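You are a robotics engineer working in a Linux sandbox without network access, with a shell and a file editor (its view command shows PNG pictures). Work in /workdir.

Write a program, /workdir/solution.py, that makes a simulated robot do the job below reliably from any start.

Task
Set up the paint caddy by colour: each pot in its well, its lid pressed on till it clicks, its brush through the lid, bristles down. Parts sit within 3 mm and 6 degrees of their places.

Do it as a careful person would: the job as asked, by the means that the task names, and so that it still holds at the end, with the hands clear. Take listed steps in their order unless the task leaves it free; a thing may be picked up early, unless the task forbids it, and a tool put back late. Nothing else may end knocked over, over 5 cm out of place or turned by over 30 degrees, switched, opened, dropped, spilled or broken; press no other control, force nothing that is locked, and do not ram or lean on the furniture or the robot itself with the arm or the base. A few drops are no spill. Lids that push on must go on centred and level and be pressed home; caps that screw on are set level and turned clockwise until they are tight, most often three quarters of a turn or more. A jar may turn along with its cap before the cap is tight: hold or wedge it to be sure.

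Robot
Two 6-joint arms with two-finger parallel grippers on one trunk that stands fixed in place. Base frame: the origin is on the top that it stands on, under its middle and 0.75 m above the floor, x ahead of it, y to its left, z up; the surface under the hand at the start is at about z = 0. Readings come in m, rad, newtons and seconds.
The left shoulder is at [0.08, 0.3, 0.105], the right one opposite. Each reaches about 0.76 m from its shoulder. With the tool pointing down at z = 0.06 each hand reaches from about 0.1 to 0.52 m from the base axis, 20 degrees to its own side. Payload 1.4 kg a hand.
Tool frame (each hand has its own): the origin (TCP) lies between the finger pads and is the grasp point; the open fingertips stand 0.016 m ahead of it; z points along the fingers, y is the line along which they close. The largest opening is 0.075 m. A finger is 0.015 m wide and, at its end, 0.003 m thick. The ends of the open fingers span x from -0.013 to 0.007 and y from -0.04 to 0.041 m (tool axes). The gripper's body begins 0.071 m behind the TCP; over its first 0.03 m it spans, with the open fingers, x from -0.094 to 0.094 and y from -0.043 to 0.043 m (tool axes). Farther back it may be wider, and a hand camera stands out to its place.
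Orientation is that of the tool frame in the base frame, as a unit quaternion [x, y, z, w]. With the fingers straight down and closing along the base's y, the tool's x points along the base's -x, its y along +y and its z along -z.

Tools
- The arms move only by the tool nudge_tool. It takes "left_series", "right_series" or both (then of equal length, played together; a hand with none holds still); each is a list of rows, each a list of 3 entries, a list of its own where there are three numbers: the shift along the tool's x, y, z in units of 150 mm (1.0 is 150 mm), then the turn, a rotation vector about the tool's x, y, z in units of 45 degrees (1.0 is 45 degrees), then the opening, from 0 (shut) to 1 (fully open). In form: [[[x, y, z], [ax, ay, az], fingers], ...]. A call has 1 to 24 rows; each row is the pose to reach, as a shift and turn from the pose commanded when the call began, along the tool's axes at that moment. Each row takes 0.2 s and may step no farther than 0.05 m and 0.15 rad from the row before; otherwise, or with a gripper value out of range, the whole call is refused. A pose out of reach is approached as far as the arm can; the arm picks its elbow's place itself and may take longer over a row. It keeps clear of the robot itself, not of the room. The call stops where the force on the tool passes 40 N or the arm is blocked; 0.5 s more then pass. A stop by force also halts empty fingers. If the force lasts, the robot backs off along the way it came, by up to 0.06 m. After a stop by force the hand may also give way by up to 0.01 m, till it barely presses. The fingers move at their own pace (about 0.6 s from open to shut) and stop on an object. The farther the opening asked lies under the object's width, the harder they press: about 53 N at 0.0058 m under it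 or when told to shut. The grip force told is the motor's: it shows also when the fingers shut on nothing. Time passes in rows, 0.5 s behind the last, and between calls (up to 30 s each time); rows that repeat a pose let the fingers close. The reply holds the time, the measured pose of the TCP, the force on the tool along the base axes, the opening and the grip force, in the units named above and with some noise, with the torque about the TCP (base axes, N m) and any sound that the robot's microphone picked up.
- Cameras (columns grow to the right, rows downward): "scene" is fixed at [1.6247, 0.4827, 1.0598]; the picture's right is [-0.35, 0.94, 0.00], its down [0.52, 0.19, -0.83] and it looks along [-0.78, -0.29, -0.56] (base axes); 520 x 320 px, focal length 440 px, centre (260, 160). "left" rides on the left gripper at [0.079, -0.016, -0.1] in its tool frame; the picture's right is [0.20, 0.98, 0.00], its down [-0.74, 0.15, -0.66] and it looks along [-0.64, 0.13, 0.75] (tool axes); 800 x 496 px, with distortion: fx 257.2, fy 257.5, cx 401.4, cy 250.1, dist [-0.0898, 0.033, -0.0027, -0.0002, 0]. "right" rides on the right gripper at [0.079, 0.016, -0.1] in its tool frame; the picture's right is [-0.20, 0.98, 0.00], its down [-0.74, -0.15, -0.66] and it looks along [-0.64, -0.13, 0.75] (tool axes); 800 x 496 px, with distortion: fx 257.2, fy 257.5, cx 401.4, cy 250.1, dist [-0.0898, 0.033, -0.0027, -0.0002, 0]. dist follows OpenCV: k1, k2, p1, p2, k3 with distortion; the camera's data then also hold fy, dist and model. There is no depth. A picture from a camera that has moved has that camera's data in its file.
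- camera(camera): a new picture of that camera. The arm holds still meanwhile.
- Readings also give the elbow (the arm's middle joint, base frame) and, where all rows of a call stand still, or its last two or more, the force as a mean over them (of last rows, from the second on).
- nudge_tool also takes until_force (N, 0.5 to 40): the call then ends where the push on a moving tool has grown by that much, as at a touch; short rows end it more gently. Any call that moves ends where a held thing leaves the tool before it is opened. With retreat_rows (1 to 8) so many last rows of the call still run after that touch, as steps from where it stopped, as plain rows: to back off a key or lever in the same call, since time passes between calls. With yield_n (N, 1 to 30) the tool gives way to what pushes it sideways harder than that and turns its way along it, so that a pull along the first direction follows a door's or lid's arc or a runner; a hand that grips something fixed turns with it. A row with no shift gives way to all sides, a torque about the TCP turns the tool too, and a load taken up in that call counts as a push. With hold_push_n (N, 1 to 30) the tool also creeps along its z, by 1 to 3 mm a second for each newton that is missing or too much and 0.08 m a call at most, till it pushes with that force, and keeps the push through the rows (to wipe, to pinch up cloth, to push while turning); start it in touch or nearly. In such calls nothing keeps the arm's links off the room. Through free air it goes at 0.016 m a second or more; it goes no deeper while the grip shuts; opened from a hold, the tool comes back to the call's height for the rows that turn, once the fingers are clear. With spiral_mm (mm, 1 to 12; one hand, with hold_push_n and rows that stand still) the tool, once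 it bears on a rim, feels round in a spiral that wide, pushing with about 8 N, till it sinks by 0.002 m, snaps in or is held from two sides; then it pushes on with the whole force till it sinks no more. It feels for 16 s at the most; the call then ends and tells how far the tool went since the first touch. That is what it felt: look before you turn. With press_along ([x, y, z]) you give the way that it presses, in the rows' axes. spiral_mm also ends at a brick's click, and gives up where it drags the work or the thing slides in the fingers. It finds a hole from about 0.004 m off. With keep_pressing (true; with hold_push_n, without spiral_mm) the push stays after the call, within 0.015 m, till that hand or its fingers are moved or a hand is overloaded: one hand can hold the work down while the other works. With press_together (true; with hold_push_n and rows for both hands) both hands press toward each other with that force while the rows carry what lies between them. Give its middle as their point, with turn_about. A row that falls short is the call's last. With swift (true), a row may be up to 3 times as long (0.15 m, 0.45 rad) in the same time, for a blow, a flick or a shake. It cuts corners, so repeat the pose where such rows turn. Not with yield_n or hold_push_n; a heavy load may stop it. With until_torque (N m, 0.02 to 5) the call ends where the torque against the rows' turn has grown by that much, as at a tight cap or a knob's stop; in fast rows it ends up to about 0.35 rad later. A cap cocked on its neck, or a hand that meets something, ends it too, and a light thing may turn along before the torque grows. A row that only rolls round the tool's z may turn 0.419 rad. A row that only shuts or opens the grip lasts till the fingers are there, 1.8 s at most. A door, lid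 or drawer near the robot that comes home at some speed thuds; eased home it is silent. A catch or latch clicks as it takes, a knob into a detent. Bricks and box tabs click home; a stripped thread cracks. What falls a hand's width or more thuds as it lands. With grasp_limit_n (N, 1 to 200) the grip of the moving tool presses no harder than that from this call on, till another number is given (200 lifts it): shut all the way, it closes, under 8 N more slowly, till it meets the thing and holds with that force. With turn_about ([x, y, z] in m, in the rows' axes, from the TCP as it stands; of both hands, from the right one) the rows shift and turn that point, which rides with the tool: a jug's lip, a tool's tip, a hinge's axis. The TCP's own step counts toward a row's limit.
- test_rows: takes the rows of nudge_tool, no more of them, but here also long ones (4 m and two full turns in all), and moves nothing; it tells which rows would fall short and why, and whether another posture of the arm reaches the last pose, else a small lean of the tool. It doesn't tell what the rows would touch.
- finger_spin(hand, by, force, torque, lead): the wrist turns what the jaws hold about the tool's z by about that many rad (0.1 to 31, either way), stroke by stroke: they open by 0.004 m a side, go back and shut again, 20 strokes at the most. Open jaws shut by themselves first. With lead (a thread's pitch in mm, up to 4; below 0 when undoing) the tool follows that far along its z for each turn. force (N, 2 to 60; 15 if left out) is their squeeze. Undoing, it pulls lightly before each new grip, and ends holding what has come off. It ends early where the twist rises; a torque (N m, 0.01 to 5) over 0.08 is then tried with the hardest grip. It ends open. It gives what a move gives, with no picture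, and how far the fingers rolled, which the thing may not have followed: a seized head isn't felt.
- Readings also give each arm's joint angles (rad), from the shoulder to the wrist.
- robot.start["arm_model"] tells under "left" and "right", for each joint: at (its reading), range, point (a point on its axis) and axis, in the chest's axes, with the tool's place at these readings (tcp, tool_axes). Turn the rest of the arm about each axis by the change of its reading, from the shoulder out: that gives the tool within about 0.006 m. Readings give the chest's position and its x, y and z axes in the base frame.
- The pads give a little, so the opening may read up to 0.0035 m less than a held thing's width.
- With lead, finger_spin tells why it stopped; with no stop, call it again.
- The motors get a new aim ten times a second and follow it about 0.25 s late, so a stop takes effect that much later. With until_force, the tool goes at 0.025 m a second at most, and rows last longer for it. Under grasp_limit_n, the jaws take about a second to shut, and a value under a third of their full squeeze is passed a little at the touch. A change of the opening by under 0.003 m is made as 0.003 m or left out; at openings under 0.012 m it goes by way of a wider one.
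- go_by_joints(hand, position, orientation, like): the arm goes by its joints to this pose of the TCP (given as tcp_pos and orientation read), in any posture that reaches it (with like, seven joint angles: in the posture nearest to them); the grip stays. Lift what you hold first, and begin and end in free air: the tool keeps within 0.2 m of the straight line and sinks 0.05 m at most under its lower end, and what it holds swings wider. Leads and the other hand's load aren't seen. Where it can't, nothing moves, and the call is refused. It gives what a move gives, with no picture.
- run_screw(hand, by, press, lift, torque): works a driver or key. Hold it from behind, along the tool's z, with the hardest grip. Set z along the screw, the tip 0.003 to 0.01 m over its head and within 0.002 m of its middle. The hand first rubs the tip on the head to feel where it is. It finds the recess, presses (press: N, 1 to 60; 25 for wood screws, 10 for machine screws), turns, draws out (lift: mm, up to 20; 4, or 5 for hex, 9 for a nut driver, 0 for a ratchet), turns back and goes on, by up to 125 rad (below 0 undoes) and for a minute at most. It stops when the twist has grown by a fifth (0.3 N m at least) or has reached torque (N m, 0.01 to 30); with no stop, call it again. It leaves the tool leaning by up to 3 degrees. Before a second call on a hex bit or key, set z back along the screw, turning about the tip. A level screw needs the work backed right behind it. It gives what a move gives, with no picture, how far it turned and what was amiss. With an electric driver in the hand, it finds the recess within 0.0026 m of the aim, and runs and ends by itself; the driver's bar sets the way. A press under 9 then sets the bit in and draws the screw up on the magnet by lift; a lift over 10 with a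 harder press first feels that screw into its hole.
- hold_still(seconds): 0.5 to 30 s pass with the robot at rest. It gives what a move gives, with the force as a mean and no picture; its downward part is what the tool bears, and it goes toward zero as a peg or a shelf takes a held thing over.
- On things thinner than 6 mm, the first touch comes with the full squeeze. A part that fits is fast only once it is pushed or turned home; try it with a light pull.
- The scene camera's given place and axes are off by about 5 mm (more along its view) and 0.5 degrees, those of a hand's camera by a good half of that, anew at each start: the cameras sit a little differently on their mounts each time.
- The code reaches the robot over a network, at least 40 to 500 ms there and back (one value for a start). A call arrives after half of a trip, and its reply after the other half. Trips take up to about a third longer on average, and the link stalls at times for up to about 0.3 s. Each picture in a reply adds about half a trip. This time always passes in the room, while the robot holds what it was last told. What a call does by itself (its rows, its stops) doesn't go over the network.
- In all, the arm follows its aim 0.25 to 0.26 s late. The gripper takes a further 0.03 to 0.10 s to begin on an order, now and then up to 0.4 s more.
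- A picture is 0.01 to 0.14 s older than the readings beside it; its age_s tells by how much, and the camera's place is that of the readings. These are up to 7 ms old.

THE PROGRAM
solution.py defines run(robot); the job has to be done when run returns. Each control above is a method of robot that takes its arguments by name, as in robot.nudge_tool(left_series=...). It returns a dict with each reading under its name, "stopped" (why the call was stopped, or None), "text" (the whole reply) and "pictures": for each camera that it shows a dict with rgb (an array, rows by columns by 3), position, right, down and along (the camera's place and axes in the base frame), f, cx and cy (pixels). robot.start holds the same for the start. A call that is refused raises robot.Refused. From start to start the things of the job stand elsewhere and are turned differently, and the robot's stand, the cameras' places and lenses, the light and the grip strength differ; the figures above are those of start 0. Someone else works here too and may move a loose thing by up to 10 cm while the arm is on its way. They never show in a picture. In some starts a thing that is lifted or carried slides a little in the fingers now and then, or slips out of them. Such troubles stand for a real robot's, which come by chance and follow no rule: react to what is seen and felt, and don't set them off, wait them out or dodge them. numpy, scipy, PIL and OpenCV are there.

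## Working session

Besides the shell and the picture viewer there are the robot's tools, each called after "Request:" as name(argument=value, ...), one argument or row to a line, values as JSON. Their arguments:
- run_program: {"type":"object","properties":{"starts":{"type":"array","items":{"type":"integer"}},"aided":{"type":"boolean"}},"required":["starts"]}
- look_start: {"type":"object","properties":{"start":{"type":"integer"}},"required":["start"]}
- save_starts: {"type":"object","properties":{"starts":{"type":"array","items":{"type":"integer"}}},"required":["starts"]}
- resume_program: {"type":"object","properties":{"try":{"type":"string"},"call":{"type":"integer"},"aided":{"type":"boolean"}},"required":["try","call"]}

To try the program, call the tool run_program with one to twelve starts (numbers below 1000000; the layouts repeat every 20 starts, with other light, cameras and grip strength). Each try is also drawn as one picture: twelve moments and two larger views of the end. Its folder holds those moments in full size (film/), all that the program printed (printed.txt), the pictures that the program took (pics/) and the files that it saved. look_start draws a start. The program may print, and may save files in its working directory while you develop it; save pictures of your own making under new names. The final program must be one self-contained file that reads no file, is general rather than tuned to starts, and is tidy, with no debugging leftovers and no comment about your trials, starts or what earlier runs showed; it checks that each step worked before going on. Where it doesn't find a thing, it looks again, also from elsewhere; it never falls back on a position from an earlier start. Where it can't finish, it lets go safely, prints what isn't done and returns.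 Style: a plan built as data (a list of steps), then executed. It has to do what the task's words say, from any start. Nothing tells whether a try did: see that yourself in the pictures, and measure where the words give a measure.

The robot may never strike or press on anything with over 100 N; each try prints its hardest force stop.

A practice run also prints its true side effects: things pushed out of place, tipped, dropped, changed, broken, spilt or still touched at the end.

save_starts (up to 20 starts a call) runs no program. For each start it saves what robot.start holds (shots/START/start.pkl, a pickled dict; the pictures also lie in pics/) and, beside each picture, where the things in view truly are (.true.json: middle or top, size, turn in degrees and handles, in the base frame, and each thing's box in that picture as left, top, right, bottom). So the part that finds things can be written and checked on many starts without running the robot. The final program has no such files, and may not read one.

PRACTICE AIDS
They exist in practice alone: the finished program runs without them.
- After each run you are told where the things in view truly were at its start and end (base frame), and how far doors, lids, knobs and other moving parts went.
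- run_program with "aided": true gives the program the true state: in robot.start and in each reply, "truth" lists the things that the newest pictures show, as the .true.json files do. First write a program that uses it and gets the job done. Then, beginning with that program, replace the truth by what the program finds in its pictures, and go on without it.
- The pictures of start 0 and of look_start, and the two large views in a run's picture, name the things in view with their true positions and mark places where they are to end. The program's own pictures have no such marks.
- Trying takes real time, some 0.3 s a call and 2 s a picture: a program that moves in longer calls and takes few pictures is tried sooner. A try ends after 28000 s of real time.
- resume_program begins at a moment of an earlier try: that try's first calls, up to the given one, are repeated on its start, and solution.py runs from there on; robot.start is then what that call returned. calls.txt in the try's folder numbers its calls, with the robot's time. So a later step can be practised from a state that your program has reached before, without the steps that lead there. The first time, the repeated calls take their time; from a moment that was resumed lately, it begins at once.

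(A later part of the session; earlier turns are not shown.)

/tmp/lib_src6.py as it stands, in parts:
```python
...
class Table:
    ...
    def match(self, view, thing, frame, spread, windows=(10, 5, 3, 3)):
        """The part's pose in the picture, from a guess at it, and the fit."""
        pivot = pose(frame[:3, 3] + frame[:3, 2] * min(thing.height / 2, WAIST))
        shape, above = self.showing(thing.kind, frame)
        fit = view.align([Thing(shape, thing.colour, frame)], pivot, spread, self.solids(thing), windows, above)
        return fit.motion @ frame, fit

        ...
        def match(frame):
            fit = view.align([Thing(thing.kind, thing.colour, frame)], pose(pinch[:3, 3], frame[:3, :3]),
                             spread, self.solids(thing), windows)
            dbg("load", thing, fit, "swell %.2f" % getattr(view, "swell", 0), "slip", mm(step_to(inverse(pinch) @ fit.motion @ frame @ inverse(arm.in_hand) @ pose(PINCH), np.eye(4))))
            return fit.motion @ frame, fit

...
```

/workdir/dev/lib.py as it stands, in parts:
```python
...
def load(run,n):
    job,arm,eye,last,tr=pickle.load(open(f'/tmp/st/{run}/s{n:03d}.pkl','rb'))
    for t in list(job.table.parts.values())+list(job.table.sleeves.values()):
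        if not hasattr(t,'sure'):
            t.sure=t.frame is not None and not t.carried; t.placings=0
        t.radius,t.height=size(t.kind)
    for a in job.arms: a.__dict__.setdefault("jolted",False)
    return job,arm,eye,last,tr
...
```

```bash
cd /workdir && export OMP_NUM_THREADS=1; (for r in 14_22 14_24 14_27 14_35; do echo $r; python3 dev/t_err.py $r; done > /tmp/o1.txt 2>&1 & for r in 14_41 14_46 14_58 13_36; do echo $r; python3 dev/t_err.py $r; done > /tmp/o2.txt 2>&1; wait); cat /tmp/o1.txt /tmp/o2.txt; python3 dev/t_final.py 014_start{22,24,27,35,41,46,58} | head -50
```

```text
14_22
   held brush 15 true-mine [ 0.4 -0.1  1.5  0. ] sd [1.1 0.9 1.4 0. ] max 2.8
   held lid 8 true-mine [0.6 0.1 0.2 0. ] sd [0.7 0.4 0.5 0. ] max 1.5
   held pot 12 true-mine [-1.1  0.2  0.6  0. ] sd [0.5 0.4 0.5 0. ] max 2.3
   seated brush 7 true-mine [-0.1 -0.3  0.4 99.5] sd [0.6 0.8 0.  1.1] max 1.4
   seated lid 4 true-mine [ 0.7 -0.2 -0.1 98.8] sd [0.3 0.3 0.1 2.1] max 1.4
   seated pot 6 true-mine [-0.   0.2  0.3 79.3] sd [0.5 0.4 0.2 6.9] max 1.0
14_24
   held brush 17 true-mine [-0.   0.1  1.9  0. ] sd [0.8 0.9 1.1 0. ] max 2.6
   held lid 8 true-mine [-0.2  0.4  0.6  0. ] sd [0.7 0.4 0.7 0. ] max 1.6
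   held pot 12 true-mine [-1.1  0.4  0.5  0. ] sd [0.7 0.3 0.8 0. ] max 2.1
   seated brush 8 true-mine [ -0.1   0.1   0.4 100. ] sd [0.7 0.4 0.  0. ] max 1.4
   seated lid 4 true-mine [  0.6   0.1  -0.  100. ] sd [0.4 0.2 0.2 0. ] max 1.2
   seated pot 6 true-mine [-0.1 -0.1  0.2 82.1] sd [0.3 0.3 0.2 4.7] max 0.8
14_27
   held brush 18 true-mine [0.2 0.5 2.6 0. ] sd [1.  0.5 1.1 0. ] max 2.3
   held lid 8 true-mine [0.5 0.3 0.4 0. ] sd [0.6 0.3 0.5 0. ] max 1.4
   held pot 12 true-mine [-1.   0.1  0.5  0. ] sd [0.6 0.4 0.5 0. ] max 2.0
   seated brush 6 true-mine [ 0.2  0.1  0.4 96.8] sd [0.5 0.5 0.  7.2] max 1.1
   seated lid 4 true-mine [  0.8  -0.2  -0.  100. ] sd [0.3 0.1 0.1 0. ] max 1.1
   seated pot 6 true-mine [-0.2 -0.3  0.2 84.7] sd [0.6 0.5 0.2 8. ] max 1.7
14_35
   held brush 15 true-mine [-0.1  0.9  2.2  0. ] sd [0.5 0.4 1.  0. ] max 1.7
   held lid 10 true-mine [0.5 0.2 0.3 0. ] sd [0.9 0.3 0.7 0. ] max 1.7
   held pot 12 true-mine [-1.5  0.1  0.6  0. ] sd [0.5 0.4 0.4 0. ] max 2.4
   seated brush 9 true-mine [-0.3  0.3  0.4 99.8] sd [0.2 0.4 0.  0.5] max 1.4
   seated lid 4 true-mine [  0.3   0.2  -0.1 100. ] sd [0.3 0.3 0.1 0. ] max 1.0
   seated pot 6 true-mine [-0.2 -0.2  0.2 84.6] sd [0.3 0.3 0.2 6.4] max 0.8
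14_41
   held brush 18 true-mine [0.1 0.7 2.  0. ] sd [0.7 0.6 0.9 0. ] max 1.8
   held lid 8 true-mine [0.5 0.5 0.4 0. ] sd [0.8 0.2 0.7 0. ] max 1.3
   held pot 12 true-mine [-0.9  0.1  0.4  0. ] sd [0.5 0.2 0.4 0. ] max 1.6
   seated brush 7 true-mine [-0.1  0.   0.4 99.8] sd [0.3 0.3 0.  0.6] max 0.8
   seated lid 4 true-mine [  0.7   0.2  -0.1 100. ] sd [0.  0.1 0.2 0. ] max 0.8
   seated pot 6 true-mine [ 0.1 -0.2  0.2 84.2] sd [0.6 0.5 0.1 6.8] max 1.4
14_46
   held brush 18 true-mine [-0.2  0.7  2.7  0. ] sd [0.7 0.5 1.  0. ] max 2.0
   held lid 9 true-mine [0.3 0.1 0.4 0. ] sd [0.5 0.4 0.4 0. ] max 1.2
   held pot 12 true-mine [-1.1  0.3  0.5  0. ] sd [0.6 0.3 0.4 0. ] max 2.1
   seated brush 6 true-mine [-0.6  0.3  0.4 99.2] sd [0.6 0.4 0.  1.8] max 1.8
   seated lid 4 true-mine [ 0.7 -0.1 -0.1 93.1] sd [ 0.2  0.2  0.1 11.9] max 0.9
   seated pot 6 true-mine [-0.3 -0.2  0.2 80.9] sd [0.4 0.3 0.2 8.8] max 1.0
14_58
   held brush 12 true-mine [ 2.5  0.3 -0.5  0. ] sd [0.8 0.5 0.9 0. ] max 4.3
   held lid 8 true-mine [ 0.4  0.6 -0.   0. ] sd [0.2 0.4 0.4 0. ] max 1.4
   held pot 12 true-mine [-0.8 -0.   0.6  0. ] sd [0.6 0.3 0.4 0. ] max 2.0
   seated brush 6 true-mine [ 0.8 -0.   0.4 98.9] sd [0.7 0.4 0.  1.8] max 1.5
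   seated lid 4 true-mine [-0.1  0.2  0.  98.7] sd [0.4 0.3 0.1 1.3] max 0.7
   seated pot 7 true-mine [-0.2  0.1  0.3 85.6] sd [0.4 0.4 0.2 6.2] max 1.1
13_36
   held brush 7 true-mine [-1.5  1.1  3.6  0. ] sd [2.  0.4 2.3 0. ] max 5.3
   held lid 5 true-mine [0.4 0.1 0.3 0. ] sd [0.5 0.2 0.5 0. ] max 1.0
   held pot 6 true-mine [-0.8  0.4  0.3  0. ] sd [0.4 0.3 0.4 0. ] max 1.3
   seated brush 6 true-mine [ 0.9 -0.1  0.4 99.7] sd [0.7 0.5 0.  0.6] max 1.9
   seated lid 4 true-mine [ 0.2  0.2 -0.  99.4] sd [0.3 0.3 0.2 1.1] max 0.9
   seated pot 6 true-mine [-0.1 -0.1  0.3 87.8] sd [0.3 0.2 0.1 7.3] max 0.9
runs/014_start22 0.39 0.024999999999999994
  pot    (-0 +1)    (+1 +1)    (+1 +2)    (+1 +1)    (+0 +0)    (+1 +1)  
  lid       ...        ...     (+1 +2)    (+1 +1)    (+0 +0)    (+1 +1)  
  brush  (-1 +0)    (+1 +1)    (+1 +3)    (+0 +0)    (+0 +0)    (+1 +1)  
runs/014_start24 brush missing
runs/014_start24 0.39 0.0
  pot       ...        ...        ...        ...        ...        ...   
  lid       ...        ...        ...        ...        ...        ...   
  brush     ...        ...        ...        ...        ...        ...   
runs/014_start27 brush missing
runs/014_start27 0.39 -0.07500000000000001
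  pot    (-0 +0)    (-0 +1)    (+1 +1)    (+0 +0)    (+0 +1)    (+1 +1)  
  lid       ...        ...     (+1 +1)    (+0 +0)    (+0 +1)    (+1 +1)  
  brush  (-1 -1)    (-0 +0)    (+2 +1)    (+0 +0)    (-1 +0)    (+1 +2)  
runs/014_start35 brush missing
runs/014_start35 0.39 -0.07500000000000001
  pot    (-0 +1)    (-1 +0)    (-0 +2)    (+1 +0)    (+0 +1)    (+0 +1)  
  lid       ...        ...     (-0 +2)    (+1 +0)    (+0 +1)    (+0 +1)  
  brush  (-0 +0)    (-1 +1)    (-1 +1)    (+0 -1)    (+0 +0)    (+0 +0)  
runs/014_start41 0.39 -0.07500000000000001
  pot    (-0 +0)    (+1 +0)    (-0 +1)    (+0 +0)    (+0 +0)    (+0 +0)  
  lid       ...        ...     (-0 +1)    (+0 +0)    (+0 +0)    (+0 +0)  
  brush  (-0 -1)    (-0 -1)    (+1 +1)    (+0 -1)    (+0 +0)    (+1 +0)  
runs/014_start46 0.39 -0.07500000000000001
  pot    (-1 +1)    (-1 +0)    (-0 +1)    (+0 +0)    (+0 +1)    (+0 +2)  
  lid       ...        ...     (-0 +1)    (+0 +0)    (+0 +1)    (+0 +2)  
  brush  (-1 +0)    (-2 +0)    (-0 +0)    (+0 -1)    (+0 +0)    (-1 +2)  
runs/014_start58 0.26 0.125
  pot    (-0 -1)    (+1 -1)    (-0 -1)    (+0 -1)    (+1 +0)    (+1 +0)  
  lid    (-0 -1)    (+1 -1)    (-0 -1)    (+0 -1)       ...        ...   
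  brush  (-0 -2)    (-0 -1)    (+1 +0)    (+1 -1)    (+2 +0)    (+0 +0)t1
pot 0 5 [-0.2  0.6] [0.4 0.5]
pot 1 5 [-0.   0.4] [0.9 0.5]
pot 2 5 [0.4 1.4] [0.5 0.5]
pot 3 5 [0.4 0.2] [0.5 0.4]
pot 4 5 [0.  0.6] [0.  0.5]
pot 5 5 [0.4 1. ] [0.5 0.6]
lid 2 5 [0.4 1.4] [0.5 0.5]
lid 3 5 [0.4 0.2] [0.5 0.4]
lid 4 5 [0.  0.6] [0.  0.5]
lid 5 5 [0.4 1. ] [0.5 0.6]
brush 0 5 [-0.6 -0.4] [0.5 0.5]
brush 1 5 [-0.4  0.2] [1.  0.7]
brush 2 5 [0.6 1.2] [1. 1.]
brush 3 5 [ 0.  -0.6] [0.  0.5]
brush 4 5 [-0.2  0. ] [0.4 0. ]
brush 5 5 [0.4 1. ] [0.8 0.9]
```

```bash
cd /workdir && export OMP_NUM_THREADS=1; RS="14_22 14_24 14_27 14_35 14_41 14_46 14_58 13_36 13_28 13_39"; f(){ echo "$1"; python3 dev/t_err.py $RS $2 "$1"; }; (f 'PROFILES["pot"]=[(0.0238,0.0),(0.0248,0.001),(0.0248,0.0548),(0.0236,0.056)]' pot; f 'PROFILES["pot"]=[(0.0236,0.0),(0.0246,0.001),(0.0246,0.0548),(0.0234,0.056)]' pot;  f 'PROFILES["pot"]=[(0.0235,0.0),(0.025,0.0015),(0.025,0.0548),(0.0238,0.056)]' pot) > /tmp/o1.txt 2>&1 & (f 'x=1' pot; f 'x=1' lid; f 'PROFILES["lid"]=[(0.0284,0.0),(0.0284,0.0153),(0.0274,0.0163)]' lid;  f 'PROFILES["lid"]=[(0.0285,0.0),(0.0285,0.0153),(0.0275,0.0163)]' lid) > /tmp/o2.txt 2>&1; wait; cat /tmp/o1.txt /tmp/o2.txt
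```

```text
PROFILES["pot"]=[(0.0238,0.0),(0.0248,0.001),(0.0248,0.0548),(0.0236,0.056)]
   held pot 102 true-mine [-0.5  0.1  0.2  0. ] sd [0.5 0.4 0.5 0. ] max 1.7
   seated pot 61 true-mine [-0.1 -0.1  0.2 83.3] sd [0.5 0.5 0.2 6.6] max 1.8
PROFILES["pot"]=[(0.0236,0.0),(0.0246,0.001),(0.0246,0.0548),(0.0234,0.056)]
   held pot 102 true-mine [ 0.  0. -0.  0.] sd [0.5 0.4 0.5 0. ] max 1.5
   seated pot 61 true-mine [-0.1 -0.1  0.1 83.4] sd [0.5 0.6 0.2 7.4] max 1.8
PROFILES["pot"]=[(0.0235,0.0),(0.025,0.0015),(0.025,0.0548),(0.0238,0.056)]
   held pot 102 true-mine [-0.7  0.2  0.5  0. ] sd [0.7 0.4 0.5 0. ] max 2.4
   seated pot 61 true-mine [-0.2 -0.1  0.2 83.5] sd [0.5 0.4 0.2 7.6] max 1.7
x=1
   held pot 102 true-mine [-1.   0.2  0.5  0. ] sd [0.6 0.4 0.5 0. ] max 2.4
   seated pot 61 true-mine [-0.2 -0.1  0.2 83.7] sd [0.5 0.4 0.2 7.4] max 1.7
x=1
   held lid 73 true-mine [0.4 0.3 0.3 0. ] sd [0.7 0.4 0.6 0. ] max 1.7
   seated lid 40 true-mine [ 0.5  0.1 -0.  98.8] sd [0.4 0.3 0.1 4.4] max 1.4
PROFILES["lid"]=[(0.0284,0.0),(0.0284,0.0153),(0.0274,0.0163)]
   held lid 73 true-mine [0.  0.3 0.4 0. ] sd [0.6 0.4 0.6 0. ] max 1.9
   seated lid 40 true-mine [ 0.4  0.1  0.  98.6] sd [0.4 0.3 0.1 4.4] max 1.4
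PROFILES["lid"]=[(0.0285,0.0),(0.0285,0.0153),(0.0275,0.0163)]
   held lid 73 true-mine [-0.3  0.3  0.6  0. ] sd [0.6 0.4 0.6 0. ] max 2.2
   seated lid 40 true-mine [ 0.3  0.1  0.1 98.2] sd [0.4 0.3 0.2 4.6] max 1.2
```

```bash
cd /workdir && for s in 110 100 109 114 119 111; do grep -B14 -E "placed .*brush True home False" runs/015_start$s/dbg.txt | grep -E "pause|sink|check|left|gap" | awk '/pause/{p=1} p{print} /check/{p=0}' | sed -E "s/^\[[0-9]+ p([0-9]+) [0-9]+s\]/$s p\1/" | cut -c1-120; done | head -90
```

```text
110 p82 pause purple brush [ 0.2  1.1 18.9] ax[-0.4 -0.1] 
110 p82    sink 6.4 [0.3 0.1 6.3] [ 4.9 -3.3 -1.7] [-0.2 -1.6  1.1]
110 p82    sink 0.0 [ 0.5 -0.2 -0.6] [ 4.9 -3.3 -1.7] [ 1.1 -1.7  0.5]
110 p82 left -0.6 purple brush 
110 p82 gap 9.2
110 p83 sight left <131 s0.87 c0.19> off [-7.5  2.8  1.6  2.4 -0.1 -2.4]
110 p83 check purple brush [-2.   1.6  0.1] ax[ 3.3 -1.1] <63 s1.00 c0.82>
100 p80 pause purple brush [ 0.8 -1.3 21.4] ax[-0.   0.5] 
100 p80    sink 6.8 [-0.5 -0.4  6. ] [-0.5  1.3 -2.2] [0.3 1.3 0. ]
100 p80    sink 3.3 [-0.7  0.1  2.4] [0.9 1.6 0.1] [1.5 1.3 1. ]
100 p80    sink 1.5 [-0.1  0.   1.6] [ 1.4 -0.2 -0.1] [1.8 1.7 0. ]
100 p80    sink 0.0 [ 0.   0.1 -0.4] [ 1.4 -0.2 -0.1] [1.8 1.6 1. ]
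100 p80 left -0.4 purple brush 
100 p80 gap 9.5
100 p81 check purple brush [-2.5  0.4  0. ] ax[ 3.1 -1. ] <63 s1.00 c0.82>
109 p76 pause red brush [ 0.7 -0.9 21.4] ax[-0.3  0.1] 
109 p76    sink 11.8 [-0.2  0.3 12.7] [-0.8 -6.6  3.7] [2.6 3.5 1.8]
109 p76    sink 7.0 [ 0.5 -0.6  5.4] [-2.6 -5.3  1.6] [1.4 1.6 0.5]
109 p76    sink 2.9 [-0.3 -0.2  3.7] [-3.3 -5.5  3.3] [2.4 2.4 0.5]
109 p76    sink 0.0 [0.7 0.6 2. ] [ 0.1 -9.   4.2] [1.9 2.7 0.5]
109 p76    sink 0.0 [-0.1  0.7 -1.3] [-1.6 -9.7  3.5] [ 0.6 -0.6 -0.7]
109 p76 left -1.3 red brush 
109 p76 gap 9.1
109 p77 check red brush [-0.1 -1.5  0. ] ax[-0.4  3. ] <62 s0.98 c0.82>
109 p86 pause purple brush [ 1.3 -0.5 21.9] ax[0.  0.1] 
109 p86    sink 6.9 [-0.8 -1.   5.9] [-3.2  1.3  3.9] [3.  1.7 2.2]
109 p86    sink 3.2 [ 0.6 -0.2  4.4] [-2.2 -2.5  3.7] [0.2 0.8 1.6]
109 p86    sink 2.4 [0.2 0.1 1.5] [-2.7 -2.6  5.6] [ 1.3 -0.2  0.5]
109 p86    sink 0.0 [-0.8 -0.4 -0.6] [-3.7  1.2  5.8] [0.6 1.2 0.3]
109 p86 left -0.6 purple brush 
109 p86 gap 9.4
109 p87 check purple brush [-1.6 -1.3  0. ] ax[1.9 2.3] <61 s1.00 c0.79>
109 p91 pause purple brush [ 0.5 -0.2 22.1] ax[0.  0.2] 
109 p91    sink 12.1 [-0.5  0.7 11.7] [0.3 3.6 1.3] [1.4 1.3 1.4]
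109 p91    sink 6.5 [-0.3  0.5  7.2] [-0.2  1.1  5.4] [1.7 0.7 1.6]
109 p91    sink 0.0 [ 0.  -0.2 -0.7] [0.7 1.8 1.2] [0.3 1.  1.5]
109 p91 left -0.7 purple brush 
109 p91 gap 9.4
109 p92 check purple brush [ 1.   1.7 -0. ] ax[-1.2 -2.7] <59 s1.00 c0.77>
114 p92 pause green brush [ 0.1 -0.3 21. ] ax[-0.2  0.3] 
114 p92    sink 11.6 [ 0.7  1.4 12.4] [-2.1 -5.6 -0.8] [1.5 3.1 2.3]
114 p92    sink 6.8 [0.3 0.2 6.7] [-1.5 -5.4 -2.6] [2.3 3.1 2.4]
114 p92    sink 0.0 [-0.3  0.1 -0.2] [-2.  -5.6 -0.8] [1.  1.3 0.3]
114 p92 left -0.2 green brush 
114 p92 gap 9.6
114 p93 check green brush [-1.1 -1.2 -0. ] ax[1.7 0.9] <63 s1.00 c0.82>
114 p97 pause green brush [-0.5 -0.1 20.8] ax[-0.4  0.2] 
114 p97    sink 11.4 [-0.5  0.2 11. ] [-4.9 -6.3  0.8] [1.4 1.6 0.8]
114 p97    sink 6.0 [0.1 0.1 5.2] [-4.9 -6.2  0.8] [1.9 2.9 1. ]
114 p97    sink 0.0 [0.3 0.  0.6] [-4.4 -6.  -1. ] [0.  1.6 1. ]
114 p97 left 0.6 green brush 
114 p97 gap 9.6
114 p98 check green brush [2.4 2.  0. ] ax[-3.5 -2. ] <61 s1.00 c0.79>
119 p71 pause orange brush [ 0.  -0.4 21.6] ax[-0.1 -0. ] 
119 p71    sink 11.9 [-1.1 -0.4 11.4] [-0.5  0.7 -4.3] [2.8 1.5 0.6]
119 p71    sink 6.2 [ 0.1 -0.   7.2] [-0.  -1.1 -4.5] [1.3 1.9 1.1]
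119 p71    sink 0.0 [-0.7 -0.3 -0.5] [-0.5  0.7 -4.3] [2.2 1.1 1.8]
119 p71 left -0.5 orange brush 
119 p71 gap 9.2
119 p72 check orange brush [-2.2 -0.4 -0. ] ax[ 2.9 -0.5] <63 s1.00 c0.82>
111 p70 pause orange brush [-0.  -0.2 21.9] ax[-0.6 -0.2] 
111 p70    sink 9.2 [-1.4 -0.5  8.8] [-5.6  3.3  3.6] [0.9 0.3 2. ]
111 p70    sink 4.8 [-0.1  0.4  2.8] [-2.7  2.2  2.2] [ 0.  -0.3  0.5]
111 p70    sink 0.0 [-1.  -0.4 -1.8] [-3.9  6.4  2. ] [0.3 0.7 0.8]
111 p70 left -1.8 orange brush 
111 p70 gap 9.1
111 p71 check orange brush [ 1.4  0.7 -0. ] ax[-1.7 -1.3] <58 s0.95 c0.79>
111 p91 pause green brush [-0.7  1.4 22.3] ax[-0.   0.2] 
111 p91    sink 12.3 [ 0.1  0.5 12.5] [-2.6 -1.4  3.4] [2.5 3.2 1. ]
111 p91    sink 6.9 [-0.2 -0.5  6.1] [-5.9 -0.1  4.1] [0.4 0.9 1. ]
111 p91    sink 0.0 [0.4 0.6 0.8] [-3.2 -1.6  5.1] [2.1 1.7 0.7]
111 p91 left 0.8 green brush 
111 p91 gap 9.5
111 p92 check green brush [ 0.9  1.6 -0. ] ax[-1.6 -1.5] <61 s1.00 c0.79>
```

```bash
cd /workdir && cat > dev/t_release.py <<'EOF'
import pickle,glob,sys,re,numpy as np
for d in sorted(sum([glob.glob('runs/%s*'%a) for a in sys.argv[1:]],[])):
    st,log=pickle.load(open(d+'/log.pkl','rb'))
    for l in open(d+'/printed.txt'):
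        m=re.match(r'\[(\d+) p\d+ \d+s\] left ([-\d.]+) (\w+) brush',l)
        if not m: continue
        n=int(m[1]); r=log[n-1][2]
        hand=[h for h in('left','right') if h+'_series' in log[n-1][1]][0]
        p=np.array(r[hand+'_tcp_pos']); out=[]
        for k in (n-2,n-1,n,n+1,n+2):
            b=[t for t in log[k][2].get('truth') or [] if 'brush' in t['name']]
            if not b: out.append('-'); continue
            t=min(b,key=lambda t:np.linalg.norm(np.array(t['centre'])[:2]-p[:2]))
            out.append('%s%4.0f %4.0f %3.0f t%d'%(log[k][0][0],*(np.array(t['centre'])*1000),t['tilt']))
        print(d[5:],m[3][:3],m[2].rjust(4),*out,sep=' | ')
EOF
python3 dev/t_release.py 014_start{22,24,27,35,41,46,58} 013_start{28,32,34,37,39} | cut -c1-160
```

```text
013_start28 | yel |  0.4 | n 434 -163 105 t1 | n 434 -163  98 t1 | n 434 -163  96 t0 | n 434 -164  96 t0 | c 434 -164  96 t0
013_start28 | ora | -1.1 | n 434  -74 103 t0 | n 435  -74  96 t0 | n 435  -74  96 t0 | n 435  -74  96 t0 | c 435  -74  96 t0
013_start28 | red | -0.5 | n 435   14 101 t1 | n 435   14  96 t1 | n 437   14  96 t0 | n 437   14  96 t0 | c 437   14  96 t0
013_start28 | pur | -0.7 | n 346 -164 103 t0 | n 345 -164  97 t0 | n 345 -164  96 t0 | n 345 -164  96 t0 | c 345 -164  96 t0
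013_start28 | blu |  0.5 | n 346  -73 100 t0 | n 346  -73  98 t1 | n 347  -73  96 t0 | n 347  -73  96 t0 | c 347  -73  96 t0
013_start28 | gre |  0.8 | n 344   14 110 t1 | n 344   14 100 t1 | n 347   15  96 t3 | n 347   15  96 t3 | c 347   15  96 t3
013_start32 | yel |  0.7 | n 433 -115 101 t1 | n 434 -114  98 t1 | n 434 -113  96 t0 | n 434 -113  96 t0 | c 434 -113  96 t0
013_start32 | ora |  0.5 | n 433  -23 100 t0 | n 433  -23  97 t0 | n 434  -23  96 t0 | n 434  -23  96 t0 | c 434  -23  96 t0
013_start32 | red |  0.6 | n 434   65 102 t1 | n 434   65  98 t1 | n 436   64  96 t1 | n 435   65  96 t0 | c 435   65  96 t0
013_start32 | pur |  0.8 | n 346 -112 106 t1 | n 346 -113  97 t1 | n 347 -113  96 t0 | n 347 -113  96 t0 | c 347 -113  96 t0
013_start32 | blu |  0.9 | n 345  -24 106 t2 | n 346  -23  97 t2 | n 343  -25  96 t5 | n 343  -25  96 t5 | c 343  -25  96 t5
013_start32 | blu |  0.2 | n 346  -24 101 t1 | n 346  -23  96 t1 | n 347  -23  96 t0 | n 347  -22  96 t0 | c 347  -22  96 t0
013_start32 | gre |  0.6 | n 347   65 104 t1 | n 346   65  96 t1 | n 347   65  96 t0 | n 347   65  96 t0 | c 347   65  96 t0
013_start34 | yel |  0.4 | n 434 -164 100 t1 | n 433 -164  99 t1 | n 434 -164  96 t0 | n 434 -164  96 t0 | c 434 -164  96 t0
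013_start34 | ora |  0.1 | n 434  -72  99 t2 | n 434  -72  98 t2 | n 432  -76  96 t4 | n 432  -76  96 t4 | c 432  -76  96 t4
013_start34 | ora | -0.3 | n 435  -72 103 t1 | n 434  -73  97 t0 | n 434  -72  96 t1 | n 435  -73  96 t0 | c 435  -73  96 t0
013_start34 | red | -0.4 | n 434   17  98 t2 | n 434   16  96 t2 | n 432   13  96 t3 | n 432   13  96 t3 | c 432   13  96 t3
013_start34 | red |  0.1 | n 435   15  98 t1 | n 435   16  97 t1 | n 435   15  96 t1 | n 435   15  96 t1 | c 435   15  96 t1
013_start34 | pur |  0.3 | n 344 -163 104 t1 | n 345 -163  98 t1 | n 346 -162  96 t0 | n 346 -162  96 t0 | c 346 -162  96 t0
013_start34 | blu | -0.5 | n 345  -74 106 t2 | n 346  -74  97 t2 | n 348  -74  96 t0 | n 348  -74  96 t0 | c 348  -74  96 t0
013_start34 | gre | -0.6 | n 346   15  98 t1 | n 346   15  96 t1 | n 348   15  96 t0 | n 348   15  96 t0 | c 348   15  96 t0
013_start37 | yel |  1.0 | n 433 -163 104 t0 | n 433 -163  99 t0 | n 433 -164  96 t0 | n 433 -163  96 t0 | c 433 -163  96 t0
013_start37 | ora |  0.8 | n 434  -72  99 t1 | n 434  -72  98 t1 | n 434  -75  96 t0 | n 434  -75  96 t0 | c 434  -75  96 t0
013_start37 | red |  0.1 | n 437   14 101 t0 | n 435   15  96 t0 | n 435   15  96 t0 | n 436   15  96 t0 | c 436   15  96 t0
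013_start37 | pur |  1.2 | n 345 -162 107 t0 | n 345 -163  99 t1 | n 346 -162  96 t0 | n 346 -163  96 t0 | c 346 -163  96 t0
013_start37 | blu |  1.0 | n 345  -74  99 t1 | n 346  -74  98 t1 | n 347  -74  96 t0 | n 347  -74  96 t0 | c 347  -74  96 t0
013_start37 | gre | -0.7 | n 345   15 110 t3 | n 344   15 100 t3 | n 347   15  96 t3 | n 347   15  96 t3 | c 347   15  96 t3
013_start37 | gre | -0.2 | n 345   14  99 t1 | n 345   15  97 t1 | n 347   14  96 t1 | n 346   14  96 t0 | c 346   14  96 t0
013_start39 | yel |  0.3 | n 434 -163 101 t1 | n 434 -163  97 t1 | n 432 -161  96 t2 | n 432 -161  96 t2 | c 432 -161  96 t2
013_start39 | yel |  1.0 | n 434 -163 104 t1 | n 434 -162  98 t1 | n 435 -162  96 t0 | n 435 -162  96 t0 | c 435 -162  96 t0
013_start39 | ora |  0.2 | n 433  -74  98 t1 | n 434  -73  97 t1 | n 435  -73  96 t0 | n 435  -73  96 t0 | c 435  -73  96 t0
013_start39 | red | -0.4 | n 434   16 105 t0 | n 434   16  99 t0 | n 434   16  96 t0 | n 434   16  96 t0 | c 434   16  96 t0
013_start39 | pur |  1.1 | n 346 -163 106 t1 | n 346 -163  98 t1 | n 347 -163  96 t1 | n 347 -163  96 t1 | c 347 -163  96 t1
013_start39 | blu |  0.2 | n 346  -75 100 t1 | n 346  -74  96 t1 | n 348  -73  96 t0 | n 348  -74  96 t0 | c 348  -74  96 t0
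013_start39 | gre |  0.2 | n 347   16 104 t1 | n 347   16  96 t1 | n 348   15  96 t0 | n 348   15  96 t0 | c 348   15  96 t0
014_start22 | yel | -2.3 | n 435  -63  99 t0 | n 434  -63  96 t0 | n 434  -63  96 t0 | n 434  -63  96 t0 | c 434  -63  96 t0
014_start22 | ora |  0.4 | n 434   25 103 t0 | n 434   24 100 t0 | n 433   24  96 t0 | n 434   25  96 t0 | c 434   25  96 t0
014_start22 | red | -0.7 | n 435  114 102 t0 | n 435  114  96 t0 | n 435  115  96 t1 | n 435  114  96 t0 | c 435  114  96 t0
014_start22 | pur |  0.2 | n 345  -62 100 t0 | n 345  -62  97 t0 | n 345  -63  96 t0 | n 345  -63  96 t0 | c 345  -63  96 t0
014_start22 | blu |  0.8 | n 346   26  99 t0 | n 347   26  97 t1 | n 347   26  96 t0 | n 348   26  96 t0 | c 348   26  96 t0
014_start22 | gre | -0.3 | n 345  116 105 t1 | n 346  116  98 t1 | n 347  116  96 t0 | n 347  116  96 t0 | c 347  116  96 t0
014_start24 | yel |  0.4 | n 432  -63 105 t1 | n 433  -63  98 t1 | n 434  -63  96 t0 | n 434  -63  96 t0 | c 434  -63  96 t0
014_start24 | ora | -0.0 | n 433   25 106 t1 | n 431   24 100 t0 | n 434   25  96 t0 | n 434   26  96 t0 | c 434   26  96 t0
014_start24 | red | -1.0 | n 435  114  98 t0 | n 434  114  96 t0 | n 434  113  96 t0 | n 434  113  96 t0 | c 434  113  96 t0
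014_start24 | pur |  0.3 | n 346  -63 101 t0 | n 345  -62  97 t0 | n 345  -62  96 t0 | n 345  -62  96 t0 | c 345  -62  96 t0
014_start24 | blu |  1.2 | n 345   25 101 t0 | n 345   25  98 t1 | n 346   25  96 t0 | n 346   25  96 t0 | c 346   25  96 t0
014_start24 | gre |  0.2 | n 345  115 101 t1 | n 346  114  99 t1 | n 346  114  96 t0 | n 346  114  96 t0 | c 346  114  96 t0
014_start27 | yel | -1.1 | n 434 -163 103 t0 | n 434 -163  96 t0 | n 434 -163  96 t0 | n 434 -163  96 t0 | c 434 -163  96 t0
014_start27 | ora | -0.3 | n 433  -75 106 t0 | n 433  -75  99 t0 | n 433  -75  96 t0 | n 433  -75  96 t0 | c 433  -75  96 t0
014_start27 | red | -1.3 | n 435   15 101 t0 | n 434   15  97 t0 | n 434   15  96 t0 | n 435   15  96 t0 | c 435   15  96 t0
014_start27 | pur | -0.2 | n 346 -163 101 t1 | n 345 -163  99 t1 | n 345 -164  96 t1 | n 345 -163  96 t0 | c 345 -163  96 t0
014_start27 | blu |  0.3 | n 346  -75 103 t0 | n 346  -76  99 t0 | n 346  -75  96 t0 | n 346  -75  96 t0 | c 346  -75  96 t0
014_start27 | gre | -0.5 | n 348   15 104 t0 | n 348   15  96 t0 | n 348   14  96 t0 | n 348   14  96 t0 | c 348   14  96 t0
014_start35 | yel | -1.0 | n 434 -163 105 t1 | n 434 -163  96 t0 | n 434 -164  96 t0 | n 434 -164  96 t0 | c 434 -164  96 t0
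014_start35 | ora |  0.1 | n 433  -75 103 t0 | n 433  -75  99 t0 | n 434  -75  96 t0 | n 434  -75  96 t0 | c 434  -75  96 t0
014_start35 | red |  0.0 | n 434   15 103 t1 | n 433   14  97 t1 | n 434   13  96 t0 | n 434   13  96 t0 | c 434   13  96 t0
014_start35 | pur | -0.6 | n 346 -163 104 t0 | n 345 -163  98 t0 | n 346 -163  96 t0 | n 346 -163  96 t0 | c 346 -163  96 t0
014_start35 | blu |  0.0 | n 344  -74 104 t1 | n 344  -74  99 t1 | n 345  -74  96 t0 | n 345  -74  96 t0 | c 345  -74  96 t0
014_start35 | gre | -0.6 | n 344   15 102 t0 | n 345   14  97 t0 | n 345   14  96 t0 | n 345   14  96 t0 | c 345   14  96 t0
014_start41 | yel |  0.6 | n 434 -163 102 t1 | n 433 -164  98 t1 | n 434 -164  96 t0 | n 434 -164  96 t0 | c 434 -164  96 t0
014_start41 | ora |  0.6 | n 433  -75 100 t1 | n 433  -75  98 t1 | n 434  -76  96 t1 | n 434  -75  96 t0 | c 434  -75  96 t0
014_start41 | red |  0.7 | n 433   14 105 t0 | n 435   14  98 t0 | n 435   13  96 t0 | n 435   13  96 t0 | c 435   13  96 t0
014_start41 | pur |  0.2 | n 346 -164 102 t0 | n 346 -164  98 t0 | n 346 -164  96 t0 | n 346 -164  96 t0 | c 346 -164  96 t0
014_start41 | blu | -0.5 | n 345  -76 106 t1 | n 345  -76  98 t1 | n 346  -76  96 t0 | n 346  -76  96 t0 | c 346  -76  96 t0
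014_start41 | gre |  0.0 | n 346   14 103 t0 | n 346   14  97 t1 | n 346   14  96 t1 | n 347   14  96 t0 | c 347   14  96 t0
014_start46 | yel | -0.6 | n 434 -164 104 t1 | n 434 -164  97 t1 | n 434 -164  96 t0 | n 434 -164  96 t0 | c 434 -164  96 t0
014_start46 | ora |  1.2 | n 434  -75 101 t1 | n 434  -75 100 t1 | n 434  -75  96 t0 | n 434  -75  96 t0 | c 434  -75  96 t0
014_start46 | red | -0.4 | n 433   15 100 t0 | n 433   15  98 t0 | n 433   15  96 t0 | n 433   15  96 t0 | c 433   15  96 t0
014_start46 | pur | -0.0 | n 346 -163 102 t0 | n 345 -163  98 t0 | n 345 -163  96 t0 | n 345 -163  96 t0 | c 345 -163  96 t0
014_start46 | blu | -1.5 | n 344  -75 101 t0 | n 344  -75  98 t0 | n 345  -75  96 t0 | n 344  -75  96 t0 | c 344  -75  96 t0
014_start46 | gre |  1.1 | n 346   14 101 t0 | n 345   14  98 t0 | n 346   13  96 t0 | n 346   13  96 t0 | c 346   13  96 t0
014_start58 | gre |  0.4 | n 303   36 101 t1 | n 304   35  96 t0 | n 305   36  96 t0 | n 305   36  96 t0 | c 305   36  96 t0
014_start58 | blu |  1.2 | n 306  125  96 t1 | n 306  125  96 t1 | n 306  125  96 t0 | n 306  125  96 t0 | c 306  125  96 t0
014_start58 | pur |  0.5 | n 305  212  99 t1 | n 304  212  96 t1 | n 304  213  96 t1 | n 304  213  96 t1 | c 304  213  96 t1
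014_start58 | red |  1.6 | n 216   35  96 t0 | n 216   35  96 t0 | n 216   35  96 t0 | n 216   35  96 t0 | c 216   35  96 t0
014_start58 | ora |  0.7 | n 217  125 100 t0 | n 216  124  96 t0 | n 215  124  96 t1 | n 216  124  96 t0 | c 216  124  96 t0
014_start58 | yel |  0.5 | n 217  212  97 t0 | n 217  212  96 t0 | n 217  213  96 t0 | n 217  213  96 t0 | c 217  213  96 t0
```

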